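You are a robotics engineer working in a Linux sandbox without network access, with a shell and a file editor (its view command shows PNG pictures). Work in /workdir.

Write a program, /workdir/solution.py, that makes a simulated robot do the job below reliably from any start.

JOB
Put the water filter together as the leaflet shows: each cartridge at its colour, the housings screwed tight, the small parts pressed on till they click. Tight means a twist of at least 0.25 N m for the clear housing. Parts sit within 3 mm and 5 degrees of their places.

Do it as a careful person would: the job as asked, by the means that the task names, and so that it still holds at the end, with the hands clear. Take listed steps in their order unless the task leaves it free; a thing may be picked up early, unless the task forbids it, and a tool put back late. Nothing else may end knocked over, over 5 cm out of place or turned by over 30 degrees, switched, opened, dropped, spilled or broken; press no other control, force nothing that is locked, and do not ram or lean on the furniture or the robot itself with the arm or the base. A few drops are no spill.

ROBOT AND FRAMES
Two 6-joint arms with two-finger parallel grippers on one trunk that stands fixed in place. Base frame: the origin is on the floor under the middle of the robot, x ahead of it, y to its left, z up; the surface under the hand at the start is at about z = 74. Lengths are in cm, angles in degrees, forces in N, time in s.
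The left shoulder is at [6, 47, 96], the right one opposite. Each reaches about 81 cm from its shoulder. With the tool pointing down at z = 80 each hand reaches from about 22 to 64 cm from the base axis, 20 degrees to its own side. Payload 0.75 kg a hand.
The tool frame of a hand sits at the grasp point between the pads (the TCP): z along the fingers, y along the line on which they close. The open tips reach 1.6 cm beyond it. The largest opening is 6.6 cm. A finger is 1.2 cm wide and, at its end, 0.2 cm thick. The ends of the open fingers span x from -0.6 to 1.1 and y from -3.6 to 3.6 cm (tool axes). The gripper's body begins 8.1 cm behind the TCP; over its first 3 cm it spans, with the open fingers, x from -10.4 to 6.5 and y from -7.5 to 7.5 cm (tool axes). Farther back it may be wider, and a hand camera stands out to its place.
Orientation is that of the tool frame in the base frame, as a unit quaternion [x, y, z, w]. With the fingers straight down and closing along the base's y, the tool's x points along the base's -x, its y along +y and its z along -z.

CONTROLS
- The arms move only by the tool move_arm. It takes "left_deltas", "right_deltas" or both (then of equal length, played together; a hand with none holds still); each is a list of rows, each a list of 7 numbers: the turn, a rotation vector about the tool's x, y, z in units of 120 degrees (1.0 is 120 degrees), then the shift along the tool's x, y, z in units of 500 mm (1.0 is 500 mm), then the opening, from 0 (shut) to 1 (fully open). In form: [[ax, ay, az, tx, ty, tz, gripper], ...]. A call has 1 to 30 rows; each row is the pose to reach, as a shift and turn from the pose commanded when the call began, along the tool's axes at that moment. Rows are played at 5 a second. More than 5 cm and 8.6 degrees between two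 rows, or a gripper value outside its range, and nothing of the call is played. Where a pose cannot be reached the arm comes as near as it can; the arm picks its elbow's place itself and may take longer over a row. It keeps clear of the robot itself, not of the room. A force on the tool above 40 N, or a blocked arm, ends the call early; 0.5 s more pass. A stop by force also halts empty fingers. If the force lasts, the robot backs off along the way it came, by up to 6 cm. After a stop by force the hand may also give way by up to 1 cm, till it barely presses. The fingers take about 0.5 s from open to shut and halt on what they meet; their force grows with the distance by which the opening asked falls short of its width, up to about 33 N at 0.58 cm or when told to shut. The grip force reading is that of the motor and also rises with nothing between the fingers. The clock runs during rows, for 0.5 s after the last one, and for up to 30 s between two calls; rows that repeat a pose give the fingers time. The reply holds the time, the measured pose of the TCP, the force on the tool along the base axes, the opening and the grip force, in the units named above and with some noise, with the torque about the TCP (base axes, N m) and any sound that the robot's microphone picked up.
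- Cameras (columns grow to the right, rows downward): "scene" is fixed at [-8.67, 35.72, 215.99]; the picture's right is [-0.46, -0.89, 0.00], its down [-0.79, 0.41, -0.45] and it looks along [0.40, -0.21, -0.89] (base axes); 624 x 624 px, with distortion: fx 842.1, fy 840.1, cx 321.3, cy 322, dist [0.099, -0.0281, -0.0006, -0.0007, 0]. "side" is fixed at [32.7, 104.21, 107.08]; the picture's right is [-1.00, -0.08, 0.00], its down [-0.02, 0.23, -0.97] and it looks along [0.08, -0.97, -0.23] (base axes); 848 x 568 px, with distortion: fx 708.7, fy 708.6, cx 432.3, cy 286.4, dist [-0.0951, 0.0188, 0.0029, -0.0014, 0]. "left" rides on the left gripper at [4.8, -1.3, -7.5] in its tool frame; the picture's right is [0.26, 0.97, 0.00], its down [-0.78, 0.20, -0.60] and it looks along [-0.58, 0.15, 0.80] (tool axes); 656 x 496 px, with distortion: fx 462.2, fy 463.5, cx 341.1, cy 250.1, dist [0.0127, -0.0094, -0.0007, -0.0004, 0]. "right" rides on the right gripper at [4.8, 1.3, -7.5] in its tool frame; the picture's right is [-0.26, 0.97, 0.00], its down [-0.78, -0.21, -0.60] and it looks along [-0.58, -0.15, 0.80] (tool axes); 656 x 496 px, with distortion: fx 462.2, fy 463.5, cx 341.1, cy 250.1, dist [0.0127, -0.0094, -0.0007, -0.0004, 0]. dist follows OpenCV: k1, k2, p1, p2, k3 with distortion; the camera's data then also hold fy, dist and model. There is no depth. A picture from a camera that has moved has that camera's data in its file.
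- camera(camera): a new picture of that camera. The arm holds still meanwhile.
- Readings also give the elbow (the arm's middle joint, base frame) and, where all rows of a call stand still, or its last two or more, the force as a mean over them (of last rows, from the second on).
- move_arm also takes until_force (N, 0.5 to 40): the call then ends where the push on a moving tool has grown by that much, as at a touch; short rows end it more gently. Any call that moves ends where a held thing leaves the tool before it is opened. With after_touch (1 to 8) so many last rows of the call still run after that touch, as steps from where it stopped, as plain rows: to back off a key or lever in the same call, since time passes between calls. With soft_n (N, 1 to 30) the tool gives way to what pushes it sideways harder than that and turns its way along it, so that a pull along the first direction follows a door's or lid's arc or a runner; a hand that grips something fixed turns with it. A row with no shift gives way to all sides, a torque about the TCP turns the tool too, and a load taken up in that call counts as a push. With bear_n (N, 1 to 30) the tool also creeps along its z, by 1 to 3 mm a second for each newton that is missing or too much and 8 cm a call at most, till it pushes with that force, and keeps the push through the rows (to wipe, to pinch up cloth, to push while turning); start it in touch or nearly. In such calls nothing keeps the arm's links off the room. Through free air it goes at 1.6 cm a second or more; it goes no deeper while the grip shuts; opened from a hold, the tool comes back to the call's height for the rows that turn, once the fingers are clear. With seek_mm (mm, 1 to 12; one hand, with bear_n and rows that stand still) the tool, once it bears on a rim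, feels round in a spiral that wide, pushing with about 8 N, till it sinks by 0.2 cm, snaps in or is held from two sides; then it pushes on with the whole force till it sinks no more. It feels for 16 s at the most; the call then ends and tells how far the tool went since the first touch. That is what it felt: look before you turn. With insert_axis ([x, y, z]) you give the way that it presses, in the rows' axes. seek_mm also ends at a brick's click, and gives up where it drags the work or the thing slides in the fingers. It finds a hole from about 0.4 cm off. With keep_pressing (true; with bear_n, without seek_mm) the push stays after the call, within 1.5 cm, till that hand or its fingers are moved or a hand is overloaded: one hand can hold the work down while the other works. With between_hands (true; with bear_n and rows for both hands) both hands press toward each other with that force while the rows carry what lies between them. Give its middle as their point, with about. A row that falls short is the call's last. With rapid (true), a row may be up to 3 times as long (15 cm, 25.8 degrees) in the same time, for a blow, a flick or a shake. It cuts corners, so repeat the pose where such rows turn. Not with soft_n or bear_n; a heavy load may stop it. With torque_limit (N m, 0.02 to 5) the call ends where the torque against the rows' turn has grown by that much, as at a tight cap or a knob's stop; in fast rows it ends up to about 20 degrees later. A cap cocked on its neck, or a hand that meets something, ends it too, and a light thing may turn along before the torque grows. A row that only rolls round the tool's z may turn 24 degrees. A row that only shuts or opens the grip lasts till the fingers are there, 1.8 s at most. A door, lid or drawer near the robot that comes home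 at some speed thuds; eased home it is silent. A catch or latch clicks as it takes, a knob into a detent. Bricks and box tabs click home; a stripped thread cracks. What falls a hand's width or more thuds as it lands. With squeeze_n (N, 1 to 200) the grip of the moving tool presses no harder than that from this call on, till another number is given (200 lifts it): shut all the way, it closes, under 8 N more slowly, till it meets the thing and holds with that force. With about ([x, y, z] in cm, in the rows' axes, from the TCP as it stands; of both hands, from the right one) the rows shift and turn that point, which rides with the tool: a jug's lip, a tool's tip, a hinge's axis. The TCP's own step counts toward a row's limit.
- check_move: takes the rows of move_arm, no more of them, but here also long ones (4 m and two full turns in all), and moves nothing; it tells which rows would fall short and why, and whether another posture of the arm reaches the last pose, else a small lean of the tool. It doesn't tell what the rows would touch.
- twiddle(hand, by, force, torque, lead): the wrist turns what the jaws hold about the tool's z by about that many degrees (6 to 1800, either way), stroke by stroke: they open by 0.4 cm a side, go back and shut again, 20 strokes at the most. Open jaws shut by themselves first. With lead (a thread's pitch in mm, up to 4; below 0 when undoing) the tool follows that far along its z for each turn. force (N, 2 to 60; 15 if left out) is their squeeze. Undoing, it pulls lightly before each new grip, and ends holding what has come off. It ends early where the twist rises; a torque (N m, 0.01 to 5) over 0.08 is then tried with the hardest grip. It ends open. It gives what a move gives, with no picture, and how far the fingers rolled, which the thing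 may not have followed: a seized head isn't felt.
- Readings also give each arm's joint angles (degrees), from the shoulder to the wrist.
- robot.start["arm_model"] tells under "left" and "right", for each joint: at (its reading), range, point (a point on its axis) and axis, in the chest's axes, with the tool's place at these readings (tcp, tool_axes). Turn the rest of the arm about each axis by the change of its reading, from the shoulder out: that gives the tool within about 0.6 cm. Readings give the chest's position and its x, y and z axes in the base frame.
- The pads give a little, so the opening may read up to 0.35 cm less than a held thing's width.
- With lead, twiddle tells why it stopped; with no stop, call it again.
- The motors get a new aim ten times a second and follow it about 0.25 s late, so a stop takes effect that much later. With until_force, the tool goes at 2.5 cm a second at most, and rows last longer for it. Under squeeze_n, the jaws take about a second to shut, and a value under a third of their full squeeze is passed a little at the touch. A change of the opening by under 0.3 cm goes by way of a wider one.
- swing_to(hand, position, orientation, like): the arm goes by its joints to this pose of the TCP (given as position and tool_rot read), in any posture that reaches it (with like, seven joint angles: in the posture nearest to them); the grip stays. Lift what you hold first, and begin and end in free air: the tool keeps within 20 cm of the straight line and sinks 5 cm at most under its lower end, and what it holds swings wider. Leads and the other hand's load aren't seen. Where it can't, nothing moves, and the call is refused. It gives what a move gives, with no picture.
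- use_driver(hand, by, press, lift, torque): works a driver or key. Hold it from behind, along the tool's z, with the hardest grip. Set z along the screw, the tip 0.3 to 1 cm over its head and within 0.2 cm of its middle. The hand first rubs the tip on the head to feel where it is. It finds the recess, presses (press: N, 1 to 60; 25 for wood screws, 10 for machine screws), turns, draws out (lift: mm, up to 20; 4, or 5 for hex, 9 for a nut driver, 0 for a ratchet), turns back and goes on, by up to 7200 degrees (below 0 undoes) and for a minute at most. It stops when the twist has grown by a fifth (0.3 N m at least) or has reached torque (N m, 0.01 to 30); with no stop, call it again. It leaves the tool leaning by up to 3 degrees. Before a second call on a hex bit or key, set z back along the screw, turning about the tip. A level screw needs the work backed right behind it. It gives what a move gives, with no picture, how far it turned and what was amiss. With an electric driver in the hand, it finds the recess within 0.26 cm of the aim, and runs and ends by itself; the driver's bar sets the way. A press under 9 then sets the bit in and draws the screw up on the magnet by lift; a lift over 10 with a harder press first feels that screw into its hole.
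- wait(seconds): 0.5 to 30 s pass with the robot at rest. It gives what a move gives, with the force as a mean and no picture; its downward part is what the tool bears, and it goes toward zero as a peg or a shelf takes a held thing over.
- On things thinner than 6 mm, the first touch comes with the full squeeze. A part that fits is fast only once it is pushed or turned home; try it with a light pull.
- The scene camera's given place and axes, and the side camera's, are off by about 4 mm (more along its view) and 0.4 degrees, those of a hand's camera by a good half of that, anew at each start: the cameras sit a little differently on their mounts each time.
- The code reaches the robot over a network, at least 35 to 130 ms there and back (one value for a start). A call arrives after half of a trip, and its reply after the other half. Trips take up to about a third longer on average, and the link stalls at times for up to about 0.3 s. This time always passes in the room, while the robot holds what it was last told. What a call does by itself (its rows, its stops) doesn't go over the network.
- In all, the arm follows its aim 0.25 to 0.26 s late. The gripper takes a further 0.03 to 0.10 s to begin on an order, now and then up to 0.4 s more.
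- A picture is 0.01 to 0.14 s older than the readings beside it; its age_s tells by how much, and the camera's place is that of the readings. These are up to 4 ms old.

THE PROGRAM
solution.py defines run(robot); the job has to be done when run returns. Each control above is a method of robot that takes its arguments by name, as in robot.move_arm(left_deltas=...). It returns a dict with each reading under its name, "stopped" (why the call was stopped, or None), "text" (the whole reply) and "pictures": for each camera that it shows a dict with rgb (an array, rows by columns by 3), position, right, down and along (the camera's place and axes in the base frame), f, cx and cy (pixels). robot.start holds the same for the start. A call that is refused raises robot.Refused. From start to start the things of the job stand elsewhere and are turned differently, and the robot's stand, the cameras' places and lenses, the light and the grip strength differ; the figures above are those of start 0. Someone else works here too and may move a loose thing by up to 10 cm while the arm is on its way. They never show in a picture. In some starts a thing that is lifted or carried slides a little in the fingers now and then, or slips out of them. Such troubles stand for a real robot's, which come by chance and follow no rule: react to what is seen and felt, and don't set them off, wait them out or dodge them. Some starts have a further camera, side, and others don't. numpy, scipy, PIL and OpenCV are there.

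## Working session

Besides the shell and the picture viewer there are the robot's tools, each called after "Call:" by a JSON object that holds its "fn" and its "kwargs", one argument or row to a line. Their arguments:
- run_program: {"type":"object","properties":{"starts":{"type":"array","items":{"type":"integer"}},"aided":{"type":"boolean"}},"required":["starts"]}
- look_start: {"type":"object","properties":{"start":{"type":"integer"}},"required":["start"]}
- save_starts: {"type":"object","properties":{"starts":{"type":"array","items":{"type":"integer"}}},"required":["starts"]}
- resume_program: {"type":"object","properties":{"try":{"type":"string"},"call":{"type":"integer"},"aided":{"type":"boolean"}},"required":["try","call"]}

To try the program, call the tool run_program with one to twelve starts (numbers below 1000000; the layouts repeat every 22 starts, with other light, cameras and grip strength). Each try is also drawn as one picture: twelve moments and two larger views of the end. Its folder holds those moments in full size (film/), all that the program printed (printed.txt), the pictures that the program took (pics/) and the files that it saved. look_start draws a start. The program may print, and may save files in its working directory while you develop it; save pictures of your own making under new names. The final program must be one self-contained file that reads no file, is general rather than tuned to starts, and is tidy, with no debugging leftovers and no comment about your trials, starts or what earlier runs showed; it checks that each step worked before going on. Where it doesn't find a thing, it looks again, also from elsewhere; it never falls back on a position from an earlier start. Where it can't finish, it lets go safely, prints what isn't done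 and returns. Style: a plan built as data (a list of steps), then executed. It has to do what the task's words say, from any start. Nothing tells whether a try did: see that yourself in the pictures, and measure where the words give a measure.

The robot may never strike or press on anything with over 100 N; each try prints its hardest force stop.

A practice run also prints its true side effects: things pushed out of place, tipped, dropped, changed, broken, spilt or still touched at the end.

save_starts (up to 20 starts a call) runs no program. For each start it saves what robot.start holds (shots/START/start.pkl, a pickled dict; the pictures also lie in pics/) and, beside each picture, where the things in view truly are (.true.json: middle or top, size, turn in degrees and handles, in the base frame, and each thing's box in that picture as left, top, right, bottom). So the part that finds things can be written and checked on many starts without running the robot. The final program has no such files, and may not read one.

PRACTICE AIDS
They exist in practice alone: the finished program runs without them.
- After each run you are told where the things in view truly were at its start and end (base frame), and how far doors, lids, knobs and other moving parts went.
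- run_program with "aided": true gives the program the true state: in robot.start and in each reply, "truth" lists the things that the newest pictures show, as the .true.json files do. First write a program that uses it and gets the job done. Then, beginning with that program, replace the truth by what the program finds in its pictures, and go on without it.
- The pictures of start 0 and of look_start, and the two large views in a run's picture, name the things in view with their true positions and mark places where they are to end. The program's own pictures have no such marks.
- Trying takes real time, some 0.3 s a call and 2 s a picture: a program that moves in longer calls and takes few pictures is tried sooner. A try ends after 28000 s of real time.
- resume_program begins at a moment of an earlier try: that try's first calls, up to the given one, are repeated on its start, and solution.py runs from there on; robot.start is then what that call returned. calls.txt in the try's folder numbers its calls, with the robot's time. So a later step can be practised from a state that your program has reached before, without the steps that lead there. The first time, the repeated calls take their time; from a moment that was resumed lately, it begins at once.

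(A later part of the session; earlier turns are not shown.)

```bash
cd /workdir; cat src/g_find.py src/h_room.py
```

```text
# ---------------------------------------------------------------- finding things

WORK_AREA = np.array([[20.0, -58.0], [86.0, 66.0]])


def table_spots(step, area=WORK_AREA, z=TABLE):
    half = (area[1] - area[0]) / 2
    return np.r_[area.mean(0), z] + grid((half[0], step), (half[1], step), (0, 1))


def beyond_base(base, points):
    """How far outside the base's outline the points lie."""
    return (np.abs((points - base[0]) @ base[1])[..., :2] - BASE_SIZE[:2] / 2).max(-1)


def white_of(views):
    """The colour in which these views show white, going by the table's wood."""
    spots, colours = table_spots(1.0, np.array([[24.0, -35.0], [55.0, 45.0]])), []
    for view in views:
        colours.append(view.sample(view.rgb, view.project(spots[visible(view, spots, NOTHING)])))
    colours = np.vstack(colours).astype(float) + 1
    warmth = np.log(colours[:, 0] / colours[:, 2])
    warm = colours[warmth > np.percentile(warmth, 35)]
    return np.median(warm[warm[:, 0] > 0.75 * np.percentile(warm[:, 0], 70)], 0) / WOOD


def find_base(view):
    """The rough pose of the white base in a view from above, for either way round."""
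    step, best = 0.5, (-np.inf,)
    spots = table_spots(step, np.array([[25.0, -50.0], [95.0, 50.0]]), TABLE + BASE_SIZE[2])
    white = view.likeness(COLOURS["white"], view.project(spots)).reshape(-1, int(100 / step) + 1)
    offsets = grid((22, step), (22, step))
    for yaw in range(0, 180, 3):
        beyond = (np.abs(offsets @ rot_z(yaw)[:2, :2]) - BASE_SIZE[:2] / 2).max(1)
        inside, round_ = beyond < 0, (beyond > 1.2) & (beyond < 3.5)
        kernel = (inside / inside.sum() - round_ / round_.sum()).reshape(int(44 / step) + 1, -1)
        score = cv2.filter2D(white, -1, kernel.astype(np.float32), borderType=cv2.BORDER_CONSTANT)
        best = max(best, (score.max(), yaw, score.argmax()))
    return [(spots[best[2]], rot_z(best[1] + turn)) for turn in (0, 180)]


def fit_base(shape, guesses, views, others, wide, rise=0.3):
    """The base's pose near one of the guesses that suits the views best, and how well it does."""
    found = []
    for (p, R), turn in itertools.product(guesses, np.arange(-2, 3) * wide):
        pose, shifts = (p, rot_z(turn) @ R), grid((wide, wide / 7), (wide, wide / 7), (0, 1))
        scores = sum(edge_scores(view, placed(shape, pose), others, shifts,
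                                 max(0.8, wide / 7 * view.focal[0] / norm(view.p - p) / 2)) for view in views)
        found.append((scores.max(), p + shifts[scores.argmax()], pose[1]))
    found.sort(key=lambda item: -item[0])
    return max((fit_shape(shape, item[1:], views, others, [0.3, 0.3, rise, 0.002, 0.002, 1.0], (8, 5, 3, 2))
                for item in found[:2]), key=lambda fit: fit[1])


def read_patches(base, views):
    """The cartridges' colours in the order of the sockets, from the patches printed beside them."""
    def match(colour, socket):
        spot = base[0] + base[1] @ [*np.add(socket, PATCH), 0]
        return sum(view.likeness(COLOURS[colour], view.project(spot + grid((0.3, 0.3), (0.3, 0.3), (0, 1)))).mean()
                   for view in views)

    colours = [colour for kind, colour in PARTS if kind == "cartridge"]
    return max(itertools.permutations(colours), key=lambda order: sum(map(match, order, SOCKETS)))


def find_leaflet(points, base):
    """The plane that holds most of the spots seen behind the base: its foot, its axes and its size."""
    points = points[(points[:, 2] > base[0][2] + 1.5) & (norm(points - base[0]) < 50)]
    trios = points[np.random.default_rng(0).integers(len(points), size=(300, 3))]
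    normals = unit(np.cross(trios[:, 1] - trios[:, 0], trios[:, 2] - trios[:, 0]))
    on = np.abs(np.einsum("tnk,tk->tn", points - trios[:, :1], normals)) < 0.3 * norm(normals)[:, None]
    points = points[on[on.sum(1).argmax()]]
    normal = np.linalg.svd(points - points.mean(0), full_matrices=False)[2][2]
    along = unit(np.cross(UP, normal * np.sign(normal[2])))
    R = np.c_[along, np.cross(normal * np.sign(normal[2]), along), normal * np.sign(normal[2])]
    low, high = np.percentile((points - points.mean(0)) @ R, [1, 99], axis=0)
    down = (points.mean(0)[2] - base[0][2] + BASE_SIZE[2]) / R[2, 1]
    foot = points.mean(0) + R @ [(low[0] + high[0]) / 2, -down, 0]
    return foot, R, (high[0] - low[0] + 7, high[1] + down + 3)


def stances(kind, toppled):
    """The turns in which a part can rest on the table: standing, or else toppled."""
    if not toppled:
        return [rot_z(yaw) for yaw in (range(0, 360, 15) if kind in POINTED else [0])]
    if kind == "spout":
        return [rot_z(yaw) @ rot_y(94) @ rot_z(roll) for yaw in range(0, 360, 10) for roll in (-90, 90)]
    pitches = {"seal": (), "end cap": (34, 126)}.get(kind, (90,))
    rolls = (-100, 180, 100) if kind == "elbow" else (0,)
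    turns = [rot_z(yaw) @ rot_y(pitch) @ rot_z(roll)
             for pitch in pitches for yaw in range(0, 360, 15) for roll in rolls]
    return turns + [R @ rot_y(180) for R in stances(kind, False) if kind not in ("seal", "cartridge")]


def part_scores(part, pose, views, others, shifts, step):
    """How well the part explains the views for each of many shifts that lie `step` apart."""
    tubes, total = placed(part.shape, pose), 0
    for view in views:
        blur = np.clip(0.45 * step * view.focal[0] / norm(view.p - pose[0]), 0.8, 6)
        edges = edge_scores(view, tubes, others, shifts, blur) * max(1, blur / 2) ** 0.7
        total += (np.maximum(edges, 0) + 0.1) * colour_scores(view, tubes, others, shifts, COLOURS[part.colour])
    return total / len(views)


def best_near(part, guesses, views, others, wide, rise=0.0):
    """The best score of the part within `wide` of one of the guesses, and its pose there."""
    step = max(wide / 6, 0.12)
    shifts, found = grid((wide, step), (wide, step), (rise, step)), []
    for p, R in guesses:
        scores = part_scores(part, (p, R), views, others, shifts, step)
        found.append((scores.max(), (p + shifts[scores.argmax()], R)))
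    return max(found, key=lambda item: item[0])


def shown(part, pose, view, others):
    """The share of the part that this view would show."""
    return visible(view, skin(placed(part.shape, pose)), others).mean()


def without_known(view, known):
    """The view with these points, and all large things, painted over as bare table."""
    size = int(9 * view.focal[0] / (view.p[2] - TABLE + 10))
    mask = cv2.morphologyEx((view.likeness(COLOURS["wood"]) < 0.4).astype(np.uint8), cv2.MORPH_OPEN,
                            cv2.getStructuringElement(cv2.MORPH_ELLIPSE, (size, size)))
    for pixel in view.project(known).round().astype(int):
        cv2.circle(mask, pixel.tolist(), size // 20, 1, -1)
    mask, view = cv2.dilate(mask, np.ones((3, 3)))[..., None] > 0, copy.copy(view)
    view.hues, view.grain = np.where(mask, COLOURS["wood"].mean(0), view.hues).astype(np.float32), view.grain * ~mask
    return view


def sightings(part, view, spots, turns):
    """Poses over the spots, which lie level, in which the part may rest, going by one view; with their scores."""
    mark = resting(part.shape, turns[0], (0, 0), 0)
    mark = mark[0] + mark[1] @ [part.shape[0, 7] + 0.25, 0, part.shape[0, 5] * 0.9]
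    like = view.likeness(COLOURS[part.colour]) * view.clear
    spots = spots[view.sample(cv2.dilate(like, np.ones((5, 5))), view.project(spots + mark)) > 0.5]
    tiles, found = np.unique(spots[:, :2] // 14, axis=0, return_inverse=True)[1], []
    for tile in np.unique(tiles):
        here = spots[tiles == tile]
        centre = here.mean(0)
        poses = [resting(part.shape, R, centre, centre[2]) for R in turns]
        scores = np.array([part_scores(part, pose, [view], NOTHING, here - centre, 0.35) for pose in poses])
        best, turn = scores.max(0), scores.argmax(0)
        while best.max() > 0.15:
            k = best.argmax()
            found.append((best[k], (poses[turn[k]][0] + here[k] - centre, turns[turn[k]])))
            best[norm(here - here[k]) < 3] = 0
    return found


# ---------------------------------------------------------------- the room

PLATFORM = [9, 0, 83] + grid((8, 2), (58, 2), (0, 1))  # the top of what the arms stand on


def shell(tubes, step=0.8):
    """Points all over the outside of tubes."""
    points = [np.zeros((0, 3))]
    for tube in tubes:
        a, b, outer = tube[:3], tube[3:6], tube[6]
        ring = outer * circle(unit(b - a), int(4 + 6.3 * outer / step))
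        points += [centre + ring for centre in np.linspace(a, b, 2 + int(norm(b - a) / step))]
        points += [end + ring[::2] / 2 for end in (a, b) if not tube[7]]
    return np.vstack(points)


def patches(spots, least):
    """Those of the spots that lie together with at least so many others."""
    tree = cKDTree(spots)
    patch = connected_components(tree.sparse_distance_matrix(tree, 0.7, output_type="coo_matrix"))[1]
    return spots[np.bincount(patch)[patch] >= least]


def arm_tubes(arm):
    """Tubes that cover an arm in a picture."""
    p, R, points, _ = chain(arm.hand, arm.q + arm.offset)
    gripper = [((0, 0, -23), (0, 0, 0), 4), ((0, -8, -9.5), (0, 8, -9.5), 3.5), ((7, 0, -10), (-12, 0, -12), 3)]
    links = [(points[0] - 20 * UP, points[0], 8), (points[0], points[2], 5), (points[2], points[3], 5)]
    links += [(p + R @ a, p + R @ b, radius) for a, b, radius in gripper]
    return np.array([[*a, *b, radius, 0, 0, 1] for a, b, radius in links])


class Room:
    """What is known of the table: the base, the parts on and round it, and the things that must stay put."""

    def __init__(self, base, leaflet):
        self.base, self.leaflet, self.floor = base, leaflet, base[0][2] - BASE_SIZE[2]
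        self.parts = [Part(*kind) for kind in PARTS]
        foot, R, (width, length) = leaflet
        sheet = foot + (grid((width / 2, 1.2), (length / 2, 1.2), (0, 1)) + [0, length / 2, 0]) @ R.T
        self.fixed = np.vstack([sheet, PLATFORM])

    def loose(self):
        return [part for part in self.parts if part.pose is not None]

    def put(self, part, pose):
        """Notes where a loose part is; what was taken for something tall at that spot was the part itself."""
        part.pose = pose
        self.fixed = self.fixed[cKDTree(shell(placed(part.shape, pose))[:, :2]).query(self.fixed[:, :2])[0] > 0.7]

    def astray(self, part):
        """Whether a loose part is toppled, or on or against the base."""
        return bool(part.pose[1][2, 2] < 0.999 or beyond_base(self.base, part.pose[0]) < part.shape[:, 6].max())

    def filter_shape(self, without=()):
        """The base with the parts fitted so far, in its own frame."""
        return np.vstack([BASE_SHAPE] + [placed(part.shape, part.seat)
                                         for part in self.parts if part.seat and part not in without])

    def loose_tubes(self, without=()):
        return np.vstack([NOTHING] + [placed(part.shape, part.pose) for part in self.loose() if part not in without])

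    def tubes(self, without=()):
        return np.vstack([placed(self.filter_shape(without), self.base), self.loose_tubes(without)])

    def points(self, without=()):
        """Points on everything that stands on the table."""
        box = grid(*[(half, half / round(half / 0.9)) for half in BASE_SIZE / 2])
        box = box[(np.abs(box[:, :2]) > BASE_SIZE[:2] / 2 - 0.1).any(1) | (box[:, 2] > BASE_SIZE[2] / 2 - 0.1)]
        return np.vstack([self.fixed, self.base[0] + (box - UP * BASE_SIZE[2] / 2) @ self.base[1].T,
                          shell(self.tubes(without))])

    def seat(self, step):
        """The pose on the base in which the part of a step is let go; an end cap goes by its cartridge."""
        under = [part.seat for part in self.parts
                 if step.kind == "end cap" and part.kind == "cartridge" and part.seat and part.step.at == step.at]
        foot = under[0] if under else (np.r_[step.at, 0], np.eye(3))
        return foot[0] + SEATS[step.kind].leave * foot[1][:, 2], rot_z(step.yaw)

    def open_table(self, step, margin):
        """Spots of the table, less those under the base or the leaflet or within `margin` of them."""
        spots, (foot, R, (width, _)) = table_spots(step, z=self.floor), self.leaflet
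        local = (spots - foot) @ R
        covered = (np.abs(local[:, 0]) < width / 2 + margin) & (local[:, 2] < margin)
        return spots[~covered & (beyond_base(self.base, spots) > margin)]

    def search(self, part, view, witnesses, others, toppled=False):
        """The most likely resting pose of a part and its score: sought in one view, judged also by the others."""
        table = self.open_table(0.35, 0.5)
        floors = [table + UP * RACK_HEIGHT * (part.kind == "seal" and not toppled)]
        if toppled:
            floors.append(self.base[0] + grid(*[(half, 0.35) for half in BASE_SIZE[:2] / 2], (0, 1)) @ self.base[1].T)
        taken = np.vstack([shell(self.loose_tubes([part])), shell(placed(self.filter_shape(), self.base)),
                           part.missed_at])
        turns, found = stances(part.kind, False) + (stances(part.kind, True) if toppled else []), []
        others = np.vstack([others, self.tubes([part])])
        if part.colour == "chrome":
            view = without_known(view, shell(others))
        for spots in floors:
            spots = spots[(reach_to(spots) < 81) & (spots[:, 0] > 23 - 3 * toppled) & (spots[:, 1] < 58 + 8 * toppled)]
            found += sightings(part, view, spots[cKDTree(taken[:, :2]).query(spots[:, :2])[0] > 0.7], turns)
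        judged = [(0.0, None)]
        for score, pose in sorted(found, key=lambda item: -item[0])[:8]:
            if score < 0.6 * judged[0][0] or self.overlaps(part, pose) or shown(part, pose, view, others) < 0.2:
                continue
            seen = [v for v in witnesses if shown(part, pose, v, others) > 0.45]
            if len(seen) > 1:
                seen = sorted(seen, key=lambda v: norm(v.p - pose[0]))[:5]
                yaws = {"elbow": range(0, 360, 20), "spout": (-15, 0, 15)}.get(part.kind, [0])
                second, better = best_near(part, [(pose[0], rot_z(yaw) @ pose[1]) for yaw in yaws], seen, others, 1.0)
                score, pose = (score + second) / 2, better if second > 0.2 else pose
            judged = sorted(judged + [(score * (0.65 if witnesses and len(seen) < 2 else 1), pose)], key=lambda item: -item[0])
        return judged[0]

    def gone(self, view, covers):
        """The loose parts whose colour the view does not show where they should be."""
        shifts, found = grid((0.6, 0.3), (0.6, 0.3), (0, 1)), []
        for part in self.loose():
            others = np.vstack([covers, self.tubes([part])])
            if shown(part, part.pose, view, others) > 0.6:
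                score = colour_scores(view, placed(part.shape, part.pose), others, shifts, COLOURS[part.colour]).max()
                note('    weak', part.name, score) if score < 0.55 else 0
                found += [part] * bool(score < 0.3)
        return found

    def base_has_moved(self, view, covers):
        """Whether the view shows the table where the rim of the base should be."""
        rim = grid((16.5, 0.75), (6, 0.75), (0, 1))
        rim = self.base[0] + rim[(np.abs(rim[:, :2]) > [16.4, 5.9]).any(1)] @ self.base[1].T
        rim = rim[visible(view, rim, np.vstack([covers, self.tubes()]))]
        return int((view.likeness(COLOURS["wood"], view.project(rim)) > 0.5).sum()) > 8 if len(rim) else False

    def overlaps(self, part, pose):
        """Whether the part would share its place with another one."""
        own = placed(part.shape, pose)
        return any(norm((middle(part.shape, pose) - middle(other.shape, other.pose))[:2])
                   < 0.8 * (own[:, 6].max() + other.shape[:, 6].max()) for other in self.loose() if other is not part)

    def map_clutter(self, view, arms, witnesses):
        """Marks what else stands on the table, from a view from above in which tubes cover the arms:
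        brown things are low, and other spots where no view shows wood are taken to be tall."""
        spots, solid = self.open_table(0.6, 1.0), self.tubes()
        solid[:, 6:] = solid[:, 6:] * [1, 0, 0, 0] + [0.6, 0, 0, 1]
        solid[:, 2] -= 0.5
        spots = spots[visible(view, spots, np.vstack([solid, arms]))]
        pixels = view.project(spots + 0.7 * UP)
        wood = sum(v.sample(cv2.erode(v.likeness(COLOURS["wood"]) * v.clear, np.ones((3, 3))), v.project(spots)) > 0.5
                   for v in witnesses)
        low = spots[view.likeness(COLOURS["brown"], pixels) > 0.5]
        tall = spots[(view.sample(view.hues, pixels)[:, 0] < 0.07) & (wood < 2)]
        low, tall = patches(low, 40), patches(tall, 4)
        columns = np.unique(tall[:, :2].round(), axis=0) @ np.eye(2, 3) + UP * self.floor
        ribs = shell(self.rack_ribs())
        low[:, 2] += np.where(cKDTree(np.vstack([ribs, PLATFORM])).query(low)[0] < 4, 0.5, 0.95)
        self.fixed = np.vstack([self.fixed, ribs, low]
                               + [columns + UP * z for z in np.linspace(0.5, CLUTTER_HEIGHT, 8)])

    def rack_ribs(self):
        """The ribs on which the seals lie; they run across the row of seals."""
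        seals = np.array([part.pose[0] for part in self.loose() if part.kind == "seal"])
        if len(seals) < 2:
            return NOTHING
        along = np.linalg.svd((seals - seals.mean(0)) * [1, 1, 0])[2][0]
        return np.array([[*middle_ - 3.8 * np.cross(UP, along), *middle_ + 3.8 * np.cross(UP, along), 0.25, 0, 0, 1]
                         for seal in seals for middle_ in seal - 0.25 * UP + np.outer([-1.5, 1.5], along)])
```

```bash
cd /workdir; cat src/i_plan.py src/j_ways.py
```

```text
# ---------------------------------------------------------------- keeping clear

def box_gap(*beyond):
    """The distance from a box, given how far points lie beyond each pair of its faces."""
    return np.sqrt(sum(np.maximum(d, 0) ** 2 for d in beyond)) + np.minimum(functools.reduce(np.maximum, beyond), 0)


def tube_gap(points, tubes):
    axis, length = unit(tubes[:, 3:6] - tubes[:, :3]), norm(tubes[:, 3:6] - tubes[:, :3])
    along = points @ axis.T - (tubes[:, :3] * axis).sum(1)
    apart = (points ** 2).sum(1)[:, None] - 2 * points @ tubes[:, :3].T + (tubes[:, :3] ** 2).sum(1)
    radial = np.sqrt(np.maximum(apart - along ** 2, 0))
    return box_gap(radial - tubes[:, 6], np.abs(along - length / 2) - length / 2).min(initial=9)


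def finger_gap(points, opening):
    """The least distance of points in the tool frame from the fingers."""
    x, y, z = points[(np.abs(points - [0, 0, -3]) < [6, 9.5, 8]).all(1)].T
    low, high, inner, outer = (np.interp(-z, -FINGER[:, 0], FINGER[:, k]) for k in range(1, 5))
    side = np.abs(y) - opening / 2
    return box_gap(np.maximum(low - x, x - high), np.maximum(inner - side, side - outer),
                   np.maximum(z - FINGER[0, 0], FINGER[-1, 0] - z)).min(initial=9)


def body_gap(points, hand):
    """The least distance of points in the tool frame from the rail, the bracket, the wrist and the camera."""
    x, y, z = points[(np.abs(points - [-2, 0, -15]) < [13, 11, 12]).all(1)].T
    y = y if hand == "right" else -y
    return min(gap.min(initial=9) for gap in (
        box_gap(np.abs(x) - np.interp(np.abs(y), [3, 7.5], [3.3, 2.2]), np.abs(y) - 7.5, np.abs(z + 9.6) - 1.5),
        box_gap(np.abs(x + 7) - 4, np.abs(y) - 2.2, np.abs(z + 11.75) - 2.25),
        box_gap(np.hypot(x, y) - 3.5, np.abs(z + 16.5) - 7),
        np.sqrt((x - 5.4) ** 2 + (y - 1.45) ** 2 + np.maximum(z + 8.3, 0) ** 2 + np.minimum(z + 11, 0) ** 2) - 1.4))


BODY_CORNERS = np.array([(x, side * y, z) for side in (-1, 1) for x, y, z in (
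    (6.6, 2.0, -7.4), (6.8, 2.0, -11), (2.2, 7.5, -8.1), (-2.2, 7.5, -8.1), (-11, 2.2, -9.5), (-11, 2.2, -14))])


def heights(p, R, opening):
    """The lowest point of the fingers and of the gripper's body, for a pose or for a stack of poses."""
    fingers = np.array([finger_corners(opening, side) for side in (-1, 1)]).reshape(-1, 3)
    return [p[..., 2] + (R[..., 2, :] @ corners.T).min(-1) for corners in (fingers, BODY_CORNERS)]


def forearm(hand, q):
    points = chain(hand, q)[2]
    return np.array([[*points[2], *points[3], 3.5, 0, 0, 1]])


def clearance(arm, q, points, floor, opening, load):
    """How far the arm, with the tubes that it carries, is from the points and the table in this posture."""
    p, R = forward(arm.hand, q + arm.offset)
    local, carried = (points - p) @ R, placed(load, (p, R))
    near = local[norm(local) < 19]
    slope = norm(unit(carried[:, 3:6] - carried[:, :3])[:, :2])
    lowest = (np.minimum(carried[:, 2], carried[:, 5]) - carried[:, 6] * slope).min(initial=200)
    return min(finger_gap(near, opening), body_gap(local, arm.hand), tube_gap(near, load),
               tube_gap(points[points[:, 2] > floor + 8], forearm(arm.hand, q + arm.offset)),
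               min(lowest, *heights(p, R, opening)) - floor)


def raised(arm, q, level, back=0):
    """A posture with the tool turned the same way, but back along its fingers and at this height at least;
    it is drawn in as far as need be."""
    p, R = forward(arm.hand, q + arm.offset)
    p = p - back * R[:, 2]
    inward = unit((shoulder(arm.hand) - p) * [1, 1, 0])
    poses = ((p + max(level - p[2], 0) * UP + drawn * inward, R) for drawn in range(24))
    return next((found for found in itertools.starmap(arm.solve, poses) if found is not None), q)


def route(arm, goal, points, floor, load):
    """Joint readings that lead to the goal, as low as the things on the table allow."""
    def gaps(path):
        return np.array([clearance(arm, q, points, floor, arm.opening, load) for q in path])

    ends, best = np.minimum(gaps([arm.q, goal]), 3), (np.inf,)
    for level, back in itertools.product((0, 85, 90, 95, 101, 107, 113), (0, 7)):
        stops = [arm.q, raised(arm, arm.q, 0, back), raised(arm, arm.q, level, back),
                 raised(arm, goal, level, back), raised(arm, goal, 0, back), goal]
        legs = [(a, b) for a, b in itertools.pairwise(stops) if np.abs(b - a).max() > 0.05] or [(arm.q, goal)]
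        fine = [q for a, b in legs for q in arm.arc(a, b, 2.0, 7.0)]
        steps = np.arange(1, len(fine) + 1)
        wanted = np.minimum(np.minimum(ends[0] + 0.4 * steps, ends[1] + 0.4 * steps[::-1]) - 0.5, 2.8)
        best = min(best, (max((wanted - gaps(fine)).max(), 0), level, legs), key=lambda item: item[0])
        if best[0] == 0:
            break
    if best[0] > 1.6:
        raise Trouble("there is no clear way")
    return [q for a, b in best[2] for q in arm.arc(a, b) + [b]][:-1]


# ---------------------------------------------------------------- choosing grasps

# Ways to hold each part: the height on it, its width there, the spot of the pads (x, z), and a cost.
GRIPS = {"seal": [(0.19, 5.86, 0.35, 1.0, 0), (0.19, 5.86, 0.66, 1.45, 3)],
         "cartridge": [(6.0, 3.9, 0.3, 0.6, 0)],
         "end cap": [(1.7, 1.74, 0.42, 1.25, 0), (1.0, 3.4, 0.3, 1.0, 4)],
         "housing": [(8.0, 5.56, 0.3, 0.6, 0), (9.0, 5.56, 0.3, 0.9, 1)],
         "drain cap": [(1.3, 1.94, 0.3, 1.0, 0), (1.7, 1.94, 0.42, 1.3, 1)],
         "elbow": [(1.8, 2.34, 0.3, 0.9, 0), (2.3, 2.34, 0.42, 1.25, 1)],
         "spout": [(1.9, 3.5, 0.3, 0.9, 0), (9.0, 0.84, 0.3, 0.6, 2)],
         "knob": [(1.5, 2.92, 0.3, 0.9, 0)],
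         "socket": [(0.6, 4.7, 0.42, 1.25, 0)]}
TILTS = (0, 10, 18, 26, 34, 41, 48, 55, 61, 90, 125, -50)
SPINS = np.arange(0, 360, 10)
TO_PICK, TO_LEAVE = 2.4, 1.2  # how much wider than the part the fingers open
LIFT = 3.5  # how far a part goes straight up from the table
REGRASP = 5.0  # the cost of setting a part down and taking it anew


class Hold:
    """One way to hold a kind of part: the tool's poses in the part's frame, one for each spin round its axis."""

    def __init__(self, kind, grip, tilt):
        self.height, self.width, x, z, cost = grip
        self.kind, self.pad, self.tilt = kind, np.array([x, 0, z]), tilt
        self.R = np.array([tool_rot(spin, tilt) for spin in SPINS])
        self.p = self.height * UP - self.R @ self.pad
        own = shell(SHAPES[kind], 0.3)
        wider = own[(norm(own[:, :2]) > self.width / 2 + 0.15)]
        self.cost = np.full(len(SPINS), cost + min(((tilt - 28) / 24) ** 2, 3.0))
        for k, (p, R) in enumerate(zip(self.p, self.R)):
            fingers = min(finger_gap((wider - p) @ R + [0, 0, back], opening)
                          for back, opening in ((0, self.width), (2, self.opening(TO_LEAVE)), (4, FULL_OPENING)))
            body = body_gap((own - p) @ R, "right")
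            self.cost[k] += cramp(min(5 * fingers, body)) / 2

    def opening(self, more):
        return min(self.width + more, FULL_OPENING)

    def letting_go(self, tool, pose):
        """The tool's pose or poses, raised where the fingertips stand out under a seal that is to lie in this pose."""
        p, R = tool
        under = np.clip(pose[0][2] + 0.08 - heights(p, R, self.width)[0], 0, 1.1) * (self.kind == "seal")
        return p + np.multiply.outer(under, UP), R


@functools.cache
def holds(kind):
    return [Hold(kind, grip, tilt) for grip in GRIPS[kind] for tilt in TILTS]


def cramp(gap):
    return 6 * max(1 - gap / 2.5, 0) ** 2 if gap > 0.25 else np.inf


def stand_costs(arm, hold, p, R, points, room, rise, more, enough=None):
    """The cost of each of several tool poses at which a part is taken or left. The tool goes `rise` straight up
    with the part, and back along its fingers without it. Only the `enough` easiest poses that work are judged."""
    opening, floor = hold.opening(more), room.floor
    ground = np.where(beyond_base(room.base, p) < 0, room.base[0][2], floor)
    moves = [(p, opening), (p - 4 * R[:, :, 2], opening), (p + rise * UP, hold.width)]
    q = np.array([inverse(arm.hand, at, R) - arm.offset for at, _ in moves])
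    tips, body = heights(p, R, opening)
    cost = np.where((tips > ground - 0.2) & (body > floor + 0.5), strain(q).max(0), np.inf)
    worked = 0
    for k in np.argsort(cost)[:np.isfinite(cost).sum()]:
        if worked == enough:
            cost[k] = np.inf
            continue
        above = points[points[:, 2] > min(tips[k], body[k] - 2.5) - 0.03]
        beside = above[:, 2] > max(tips[k] - 0.03, ground[k] + 0.01)
        gap = min(body[k] - floor, tube_gap(above[above[:, 2] > floor + 8], forearm(arm.hand, q[0, k] + arm.offset)))
        for at, width in moves:
            if gap > 0.25:
                local = (above - at[k]) @ R[k]
                gap = min(gap, 2.5 * finger_gap(local[beside], width), body_gap(local, arm.hand))
        cost[k] += cramp(gap)
        worked += gap > 1.8
    return cost


def nearby(points, pose):
    return points[norm((points - pose[0])[:, :2]) < 32]


def all_stands(arms, kind, room, pose, points, rise, more, leaving=False, every=False):
    """The costs of taking or leaving a part in this pose, by arm, hold and spin."""
    points, enough = nearby(points, pose), None if every or kind in POINTED else 2
    costs = np.full((len(arms), len(holds(kind)), len(SPINS)), np.inf)
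    for (i, arm), (j, hold) in itertools.product(enumerate(arms), enumerate(holds(kind))):
        if np.isfinite(hold.cost).any():
            tool = pose[0] + hold.p @ pose[1].T, pose[1] @ hold.R
            costs[i, j] = stand_costs(arm, hold, *(hold.letting_go(tool, pose) if leaving else tool),
                                      points, room, rise, more, enough)
    return costs


# ---------------------------------------------------------------- choosing ways

REST_AREAS = [(30, 5), (37, -5), (30, 24), (30, -24), (44, 46), (44, -30)]
REACH_LIMITS = [(at, 70.5) for at in SOCKETS] + [(at, 73.5) for at in POSTS.values()]


def rest_spots(room):
    """A free spot of the table in each of the areas where parts may be put down."""
    spots = room.open_table(1.5, 4.0)
    gap = cKDTree(room.points()[:, :2]).query(spots[:, :2])[0]
    free = (spots[:, 0] > 26) & (np.abs(spots[:, 1]) < 52) & (gap > 4.5)
    worth = [np.where(free, np.minimum(gap, 10) - 0.3 * norm(spots[:, :2] - area), -np.inf) for area in REST_AREAS]
    return spots[np.unique(np.argmax(worth, 1))]


def round_about(points, kind, pose):
    """The points, less those on which a part in this pose sits."""
    return points[norm((points - pose[0])[:, :2]) > SHAPES[kind][:, 6].max() + 0.6]


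def rise_from(kind):
    """How far a part goes straight up from its seat till it is clear."""
    return SEATS[kind].lip - SEATS[kind].leave + 1.5


def seat_stands(arms, room, step, points):
    pose = within(room.base, room.seat(step))
    return all_stands(arms, step.kind, room, pose, round_about(points, step.kind, pose), rise_from(step.kind),
                      TO_LEAVE, leaving=True)


class Journey:
    """The cheapest way of a loose part to the seat of a step: straight there, or by way of rests on the table,
    where it changes hands, hold or direction. Without a step it goes to a rest that is out of the way."""

    def __init__(self, arms, room, part, step=None, ignored=()):
        self.room, self.part, self.step = room, part, step
        kind, points = part.kind, room.points([part, *ignored])
        stands = functools.partial(all_stands, arms, kind, room, points=points, rise=LIFT, more=TO_PICK)
        self.rests, taking, leaving = [], [], []
        for spot in rest_spots(room):
            lying = [resting(part.shape, rot_z(yaw) @ part.pose[1], spot, room.floor)
                     for yaw in range(0, 360, 45) if part.pose[1][2, 2] < 0.85]
            for pose in [(spot, np.eye(3))] + lying:
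                costs = stands(pose)
                left = stands(pose, leaving=True) if kind == "seal" else costs
                for k in range(len(SPINS) if kind in POINTED and pose[0] is spot else 1):
                    self.rests.append((pose[0], rot_z(SPINS[k]) @ pose[1]))
                    taking.append(np.roll(costs, -k, -1))
                    leaving.append(np.roll(left, -k, -1))
        taking, leaving, own = np.array(taking), np.array(leaving), np.array([hold.cost for hold in holds(kind)])
        straight = onward = self.any_spin(seat_stands(arms, room, step, points) if step else taking[0] + np.inf)
        for _ in range(4):
            self.values = REGRASP + (taking + own + onward).min((1, 2, 3)) if step else self.in_the_way()
            onward = np.minimum(straight, self.any_spin((leaving + self.values[:, None, None, None]).min(0)))
        self.rise = max(LIFT, rise_from(kind) * (beyond_base(room.base, part.pose[0]) < 0))
        costs = stands(part.pose, rise=self.rise) + own + onward
        i, j, self.spin = best = np.unravel_index(costs.argmin(), costs.shape)
        self.arm, self.hold, self.cost = arms[i], holds(kind)[j], costs[best]
        self.straight = straight[best] == onward[best]

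    def any_spin(self, costs):
        """The costs with the spin left free where the part is round."""
        return costs if self.part.kind in POINTED else np.broadcast_to(costs.min(-1, keepdims=True), costs.shape)

    def in_the_way(self):
        spots = np.array([pose[0] for pose in self.rests])
        return (np.maximum(25 - beyond_base(self.room.base, spots), 0) / 3
                + np.maximum(18 - norm(spots - self.part.pose[0]), 0))

    def grasp(self, back=0.0):
        """The tool's pose in which it takes the part, or that far back along its fingers."""
        p, R = within(self.part.pose, (self.hold.p[self.spin], self.hold.R[self.spin]))
        return p - back * R[:, 2], R

    def next_stop(self, held, to_seat):
        """The pose to which the part goes from the hand, as it truly lies there, and whether that is its seat."""
        kind, points, best = self.part.kind, self.room.points(), (np.inf,)
        free = cKDTree(points[:, :2]).query([pose[0][:2] for pose in self.rests])[0] > 3.5
        stops = [(np.minimum(value, 30), pose, False) for value, pose, ok in zip(self.values, self.rests, free) if ok]
        if to_seat and self.step:
            stops.append((0, within(self.room.base, self.room.seat(self.step)), True))
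        for value, pose, final in sorted(stops, key=lambda stop: stop[0]):
            if value >= best[0]:
                break
            poses = [(pose[0], pose[1] @ rot_z(spin)) for spin in ([0] if kind in POINTED else SPINS)]
            p, R = self.hold.letting_go(map(np.array, zip(*[tool_for(turned, held) for turned in poses])), pose)
            costs = value + stand_costs(self.arm, self.hold, p, R, round_about(nearby(points, pose), kind, pose),
                                        self.room, rise_from(kind) if final else LIFT, TO_LEAVE, 6)
            best = min(best, (costs.min(), poses[costs.argmin()], final), key=lambda stop: stop[0])
        if best[0] == np.inf:
            raise Trouble(f"there is no place for the {self.part.name}")
        note('next stop', best[0], best[1][0], best[2])
        return best[1:]


def choose_journey(arms, room, parts, step):
    """The cheapest journey of one of the parts to the seat, or of another part that is in its way."""
    best = min((Journey(arms, room, part, step) for part in parts), key=lambda journey: journey.cost)
    if best.cost > 14:
        ends = np.array([best.part.pose[0], within(room.base, room.seat(step))[0]])
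        near = sorted((part for part in room.loose() if part is not best.part),
                      key=lambda part: norm((ends - part.pose[0])[:, :2]).min() - part.shape[:, 5].max())[:4]
        if Journey(arms, room, best.part, step, near).cost < best.cost - 1.5 * REGRASP:
            for k, other in enumerate(near):
                if Journey(arms, room, best.part, step, near[:k + 1]).cost < best.cost - 1.5 * REGRASP:
                    return Journey(arms, room, other)
    return best


def viewpoints(arm, mount, marks, room, others, count):
    """One or two postures from which the hand's camera sees the marks well, from different sides."""
    azimuth, tilt, far = np.array(list(itertools.product(SPINS, (0, 12, 24, 36), (17, 22, 28, 36)))).T
    R = np.array([tool_rot(*angles) for angles in zip(azimuth, tilt)])
    along = R @ mount[1][:, 2]
    eyes = marks.mean(0) - far[:, None] * along
    q = inverse(arm.hand, eyes - R @ mount[0], R) - arm.offset
    cost = strain(q) + far / 8 + tilt / 30 + np.abs(q[:, 5]) / 90
    usable, points = np.argsort(cost)[:min(np.isfinite(cost).sum(), 160)], room.points()
    points = points[norm(points - marks.mean(0)) < 45]
    for k in usable:
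        high = points[points[:, 2] > eyes[k, 2] - 14]
        cost[k] += cramp(clearance(arm, q[k], high, room.floor, FULL_OPENING, NOTHING) - 1.5)
        cost[k] += 8 * hidden(marks, eyes[k], others).mean()
    if not np.isfinite(cost[usable]).any():
        raise Trouble("there is no place to look from")
    apart = np.degrees(np.arccos(np.clip(along[usable] @ along[usable].T, -1, 1)))
    pairs = cost[usable] + cost[usable, None] + (count - 1) * np.maximum(38 - apart, 0) / 6
    chosen = usable[list(np.unravel_index(pairs.argmin(), pairs.shape))]
    return sorted(q[chosen], key=lambda posture: np.abs(posture - arm.q).sum())[:count]


def turning_range(arms, room, pose, points):
    """The arm and the hold that turn a housing best, and the directions of the tool between which they do."""
    costs = all_stands(arms, "housing", room, pose, round_about(points, "housing", pose), 0, TO_PICK, every=True)
    best = (np.inf,)
    for (i, arm), (j, hold) in itertools.product(enumerate(arms), enumerate(holds("housing"))):
        q = inverse(arm.hand, pose[0] + hold.p, hold.R)
        smooth = np.abs(np.roll(q, -1, 0) - q).max(1) < 28
        for first, count in itertools.product(np.flatnonzero(np.isfinite(costs[i, j])), range(2, 10)):
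            spins = (first + np.arange(count + 1)) % len(SPINS)
            if smooth[spins[:-1]].all():
                best = min(best, (costs[i, j, spins].max() + hold.cost[first] / 2 + 24 / count,
                                  arm, hold, SPINS[first] + 10 * count, SPINS[first]), key=lambda way: way[0])
    if best[0] == np.inf:
        raise Trouble("no hand can turn the housing")
    note('turning range', best[0], best[1].hand, best[2].height, best[2].tilt, best[3:])
    return best[1:]


def too_far(base):
    """By how much each seat lies beyond the arms' easy reach."""
    return np.array([max(reach_to(base[0] + base[1] @ [*at, 0]) - limit, 0) for at, limit in REACH_LIMITS])


def dragged(base, at, shift):
    """The base's pose once a point of it is drawn a little way over the table."""
    lever = base[1] @ [*at, 0]
    turn = np.cross(lever, shift)[2] / (13 ** 2 + lever @ lever)
    return base[0] + shift - turn * np.cross(UP, lever), rot_z(np.degrees(turn)) @ base[1]


def choose_pull(arms, room):
    """The pull on a socket toward a shoulder that brings the seats nearest: the arm, the tool's pose, the shift
    and the base's poses on the way. None if no pull helps."""
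    best, points = (norm(too_far(room.base)) - 0.3, None), room.points(room.loose())
    low = room.fixed[room.fixed[:, 2] < room.base[0][2]]
    own = np.array([hold.cost for hold in holds("socket")])
    for arm, at in itertools.product(arms, SOCKETS):
        pose = room.base[0] + room.base[1] @ [*at, 0], np.eye(3)
        way = unit((shoulder(arm.hand) - pose[0]) * [1, 1, 0])
        aslant = np.abs(np.abs(wrap(SPINS - bearing(-way))) - 30) / 15
        costs = aslant + own + all_stands([arm], "socket", room, pose, round_about(points, "socket", pose),
                                          0, TO_PICK, every=True)[0]
        j, spin = np.unravel_index(costs.argmin(), costs.shape)
        tool, poses = within(pose, (holds("socket")[j].p[spin], holds("socket")[j].R[spin])), [room.base]
        for length in np.arange(0.5, 5.1, 0.5):
            poses = poses + [dragged(poses[-1], at, 0.5 * way)]
            if beyond_base(poses[-1], low).min() < min(0.7, beyond_base(room.base, low).min()):
                break
            best = min(best, (norm(too_far(poses[-1])) + 0.08 * length + 0.05 * costs.min(),
                              (arm, tool, length * way, poses)), key=lambda pull: pull[0])
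    return best[1]
```

```bash
cd /workdir; cat src/k_work.py src/m_job.py
```

```text
# ---------------------------------------------------------------- moving and looking

# The views from which an arm first sees the table: how far out, how far aside, how high and how much rolled.
TOUR = ((34, 0, 98, 0), (38, -25, 110, 15), (50, -20, 96, -20), (54, -10, 101, 5), (56, 8, 96, 25),
        (50, 22, 108, -25), (40, 25, 96, 0), (48, 4, 116, 30), (48, 0, 95, -35))


def parked(hand):
    azimuth = -84 if hand == "left" else 84
    return shoulder(hand) + 27 * heading(azimuth) + 5 * UP, tool_rot(azimuth)


class Lookout:
    """Moves the arms clear of things, one at a time, and keeps the picture of the room up to date."""

    def __init__(self, robot):
        self.robot, self.room = robot, None
        self.arms = [Arm(robot, hand) for hand in HANDS]
        self.cameras = {arm: HandCamera(arm) for arm in self.arms}
        self.arm = self.arms[0]  # the one that may be out over the table
        self.measured_by = None  # the arm whose camera last measured the base
        self.part = self.held = None  # the part in the hand, and its pose in the tool frame
        self.scene_shift, self.scene_white = np.zeros(3), None
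        self.doubted = []

    def reach(self, pose):
        q = self.arm.solve(*pose)
        if q is None:
            raise Trouble("a pose is out of reach")
        return q

    def follow(self, path):
        if not self.arm.follow(path, rest=1):
            raise Trouble("the arm was stopped")

    def travel(self, q):
        if np.abs(q - self.arm.q).max() > 1:
            load = placed(self.part.shape, self.held) if self.part else NOTHING
            self.follow(route(self.arm, q, self.room.points(), self.room.floor, load))

    def glide(self, pose, step=1.5):
        path = self.arm.line(self.arm.pose, pose, step)
        if path is None:
            raise Trouble("a pose is out of reach")
        self.follow(path)

    def park(self):
        self.travel(self.reach(parked(self.arm.hand)))

    def use(self, arm):
        if arm is not self.arm:
            self.park()
            self.arm = arm

    def look(self):
        return self.cameras[self.arm].look()

    def scene(self):
        view = View(self.robot.camera(camera="scene")["pictures"]["scene"])
        view.p, view.white = view.p + self.scene_shift, self.scene_white or white_of([view])
        return view

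    def covers(self):
        """Tubes over the arms and what they hold."""
        load = placed(placed(self.part.shape, self.held), self.arm.pose) if self.part else NOTHING
        return np.vstack([load] + [arm_tubes(arm) for arm in self.arms])

    def tour(self, arm, centre):
        """Pictures of the table from high above it, from many sides; the arm ends parked."""
        side, views = 1 if arm.hand == "left" else -1, []
        sight = arm.pose[1].T @ self.cameras[arm].snap().R[:, 2]
        for out, aside, z, roll in TOUR:
            p = shoulder(arm.hand) + out * heading(bearing(centre - shoulder(arm.hand)) + side * aside)
            p[2] = z
            d = centre - p
            tilt = np.clip(54 + np.degrees(np.arctan2(d[2], norm(d[:2]) + 7)), 0, 50)
            q = arm.solve(p, tool_rot(bearing(d) - 9 * side, tilt) @ rot_vec(side * roll * sight))
            if q is not None:
                arm.follow(arm.arc(arm.q, q), rest=1)
                views.append(self.cameras[arm].snap())
        arm.follow(arm.arc(arm.q, arm.solve(*parked(arm.hand))))
        return views

    def survey(self):
        """Calibrates the arms and finds all things; gives the cartridges' colours in the order of the sockets."""
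        for arm in self.arms:
            arm.swing(*parked(arm.hand))
        scene = self.scene()
        self.scene_white = tuple(scene.white)
        guess = fit_base(BASE_SHAPE, find_base(scene), [scene], NOTHING, 1.8, 0.01)[0]
        tours = [self.tour(arm, guess[0] + [6, 0, -2]) for arm in self.arms]
        spots, miss = calibrate(list(self.cameras.values()), tours)
        for camera, tour in zip(self.cameras.values(), tours):
            camera.white = white_of(tour)
            for view in tour:
                view.white = camera.white
        views, scene = tours[0][::2] + tours[1][::2], self.scene()
        guess = fit_base(BASE_SHAPE, find_base(scene), [scene], NOTHING, 1.8, 0.01)[0]
        base, share = fit_base(BASE_SHAPE, [guess], views, NOTHING, 1.8, 0.5)
        note('survey', miss, share, base[0], bearing(base[1][:, 0]), [arm.offset for arm in self.arms])
        if miss > 1 or share < 0.4:
            raise Trouble("the base is not found")
        self.scene_shift = self.scene_shift + base[0] - guess[0]
        scene.p = scene.p + base[0] - guess[0]
        self.room = Room(base, find_leaflet(spots, base))
        self.find_parts(scene, views, [False])
        self.room.map_clutter(scene, self.covers(), views)
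        return read_patches(base, views)

    def missing(self):
        return [part for part in self.room.parts if part.pose is None and not part.seat and part is not self.part]

    def find_parts(self, view, witnesses, ways):
        """Seeks the parts whose places are not known: standing, or also toppled."""
        for part in self.missing():
            score, pose = max((self.room.search(part, view, witnesses, self.covers(), toppled) for toppled in ways),
                              key=lambda found: found[0])
            note('found', part.name, score, pose and (pose[0], pose[1][:, 2], bearing(pose[1][:, 0])))
            if score > 0.16:
                self.room.put(part, pose)

    def look_again(self):
        """Parks, and seeks the base if it has been moved and the parts whose places are not known."""
        self.park()
        scene, room = self.scene(), self.room
        if room.base_has_moved(scene, self.covers()):
            others = np.vstack([self.covers(), room.loose_tubes()])
            guess = min(find_base(scene), key=lambda pose: norm(turn_of(pose[1] @ room.base[1].T)))
            guesses = [(np.r_[guess[0][:2], room.base[0][2]], guess[1]), room.base]
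            room.base = fit_base(room.filter_shape(), guesses, [scene], others, 1.8, 0.01)[0]
            self.measured_by = None
        for part in room.gone(scene, self.covers()):
            part.pose = None
        self.find_parts(scene, [], [False, True])

    def look_round(self):
        """Seeks the missing parts with the hands' cameras."""
        for part in self.missing():
            part.missed_at = np.zeros((0, 3))
        for arm in self.arms:
            if self.missing():
                self.use(arm)
                self.park()
                views = self.tour(arm, self.room.base[0] * [0.8, 1, 1])
                for view in views:
                    self.cameras[arm].place(view)
                for view in views:
                    self.find_parts(view, [other for other in views if other is not view], [False, True])

    def watch(self):
        """Checks from above that nothing has been moved."""
        scene = self.scene()
        moved = self.room.gone(scene, self.covers()) + ["base"] * self.room.base_has_moved(scene, self.covers())
        moved = [thing for thing in moved if thing not in self.doubted]
        self.doubted += moved
        for part in self.room.loose():
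            if part in moved:
                part.pose = None
        if moved:
            raise Trouble("something has been moved")

    def observe(self, tubes, others, count):
        """Pictures of the tubes from one or two sides."""
        views, mount = [], self.cameras[self.arm].mount
        self.arm.grip = 1.0
        for q in viewpoints(self.arm, mount, skin(tubes), self.room, others, count):
            self.travel(q)
            if self.arm.opening < FULL_OPENING - 0.2:
                self.arm.set_grip(FULL_OPENING)
            views.append(self.look())
        return views

    def inspect(self, kind, seat, *unsure):
        """Looks at a seat from two sides and measures the base anew, by all but the unsure parts on it."""
        room = self.room
        tubes = placed(SHAPES[kind], within(room.base, seat))
        views = self.observe(tubes, room.tubes(unsure), 2)
        others = np.vstack([room.loose_tubes()] + [tubes] * len(unsure))
        for wide in (0.5, 2.0):
            base, share = fit_base(room.filter_shape(unsure), [room.base], views, others, wide, 0.1)
            note('base', base[0] - room.base[0], bearing(base[1][:, 0]) - bearing(room.base[1][:, 0]), share)
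            if share > 0.3:
                room.base, self.measured_by = base, self.arm
                return views
        raise Trouble("the base is not where it was")

    def locate(self, part, views, wide):
        """Measures a loose part anew; the last of the views must show it too."""
        others, (p, R) = self.room.tubes([part]), part.pose
        astray = self.room.astray(part)
        yaws = np.arange(-3, 4) * 5 * wide if R[2, 2] < 0.85 or part.kind in POINTED else [0]
        guesses = [(p, rot_z(yaw) @ R) for yaw in yaws]
        if astray and R[2, 2] > 0.999 and wide > 1:
            guesses += [(p + rise * UP, rot_vec(lean * heading(way)) @ R)
                        for rise, lean in ((0.7, 16), (1.2, 0)) for way in range(0, 360, 45 if lean else 360)]
        spread = [0.3, 0.3, 0.04 + 0.1 * (len(views) > 1) + 0.2 * astray, *[0.01 + 3 * astray] * 2, len(yaws) - 0.99]
        found = sorted((best_near(part, [guess], views, others, wide) for guess in guesses), key=lambda item: -item[0])
        pose, share = max((fit_shape(part.shape, pose, views, others, spread, (10, 6, 4, 3, 2))
                           for _, pose in found[:3]), key=lambda fit: fit[1])
        score = best_near(part, [pose], views[-1:], others, 0.15)[0]
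        note('locate', part.name, pose[0] - p, turn_of(pose[1] @ R.T), share, score, shown(part, pose, views[-1], others))
        shot(views[-1], [placed(part.shape, pose)], 'locate')
        if share < 0.15 or score < 0.1 and shown(part, pose, views[-1], others) > 0.2:
            part.pose, part.missed_at = None, np.vstack([part.missed_at, middle(part.shape, (p, R)) + grid((2, 0.8), (2, 0.8), (0, 1))])
            raise Trouble(f"the {part.name} is not where it was")
        part.pose = pose


# ---------------------------------------------------------------- the job

def make_plan(room, colours):
    """The leaflet's steps in its order; within a step the sockets that are hardest to reach come first."""
    sockets = sorted(SOCKETS, key=lambda at: -reach_to(room.base[0] + room.base[1] @ [*at, 0]))
    return ([Step("seal", "red", at, 0) for at in sockets]
            + [Step("cartridge", colours[SOCKETS.index(at)], at, 0) for at in sockets]
            + [Step("end cap", "blue", at, 0) for at in sockets]
            + [Step("housing", "clear", at, 0) for at in sockets]
            + [Step("drain cap", "yellow", POSTS["drain cap"], 0), Step("elbow", "green", POSTS["elbow"], 180),
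               Step("knob", "black", POSTS["knob"], 0), Step("spout", "chrome", POSTS["spout"], 0)])


def shut_in(arms, room, plan):
    """The steps whose posts no hand could reach once the parts before them are on."""
    points, found = room.points(room.loose()), []
    for step in plan:
        if step.kind in POSTS and seat_stands(arms, room, step, points).min() == np.inf:
            found.append(step)
        points = np.vstack([points, shell(placed(SHAPES[step.kind], within(room.base, room.seat(step))))])
    return found


def persist(fitter, action, tries=8):
    """Runs an action, and again after each trouble."""
    fitter.doubted = []
    for attempt in range(tries):
        try:
            if attempt and fitter.room:
                fitter.recover()
            return action()
        except (Trouble, fitter.robot.Refused) as trouble:
            print(f"Trying again: {trouble}.")
            note('TROUBLE', trouble)
    raise Trouble("it failed too often")


def run(robot):
    fitter, plan = Fitter(robot), []
    try:
        colours = persist(fitter, fitter.survey, 3)
        persist(fitter, fitter.draw_base_near)
        plan = make_plan(fitter.room, colours)
        early = shut_in(fitter.arms, fitter.room, plan)
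        for step in early:
            print(f"The {step.kind} goes on early: the housings will shut its post in.")
        plan = early + [step for step in plan if step not in early]
        while plan:
            persist(fitter, functools.partial(fitter.fit, plan[0]))
            plan.pop(0)
        persist(fitter, fitter.park)
    except Trouble as trouble:
        print(f"Giving up: {trouble}. Not done:", ", ".join(f"{step.colour} {step.kind}" for step in plan) or "all")
```

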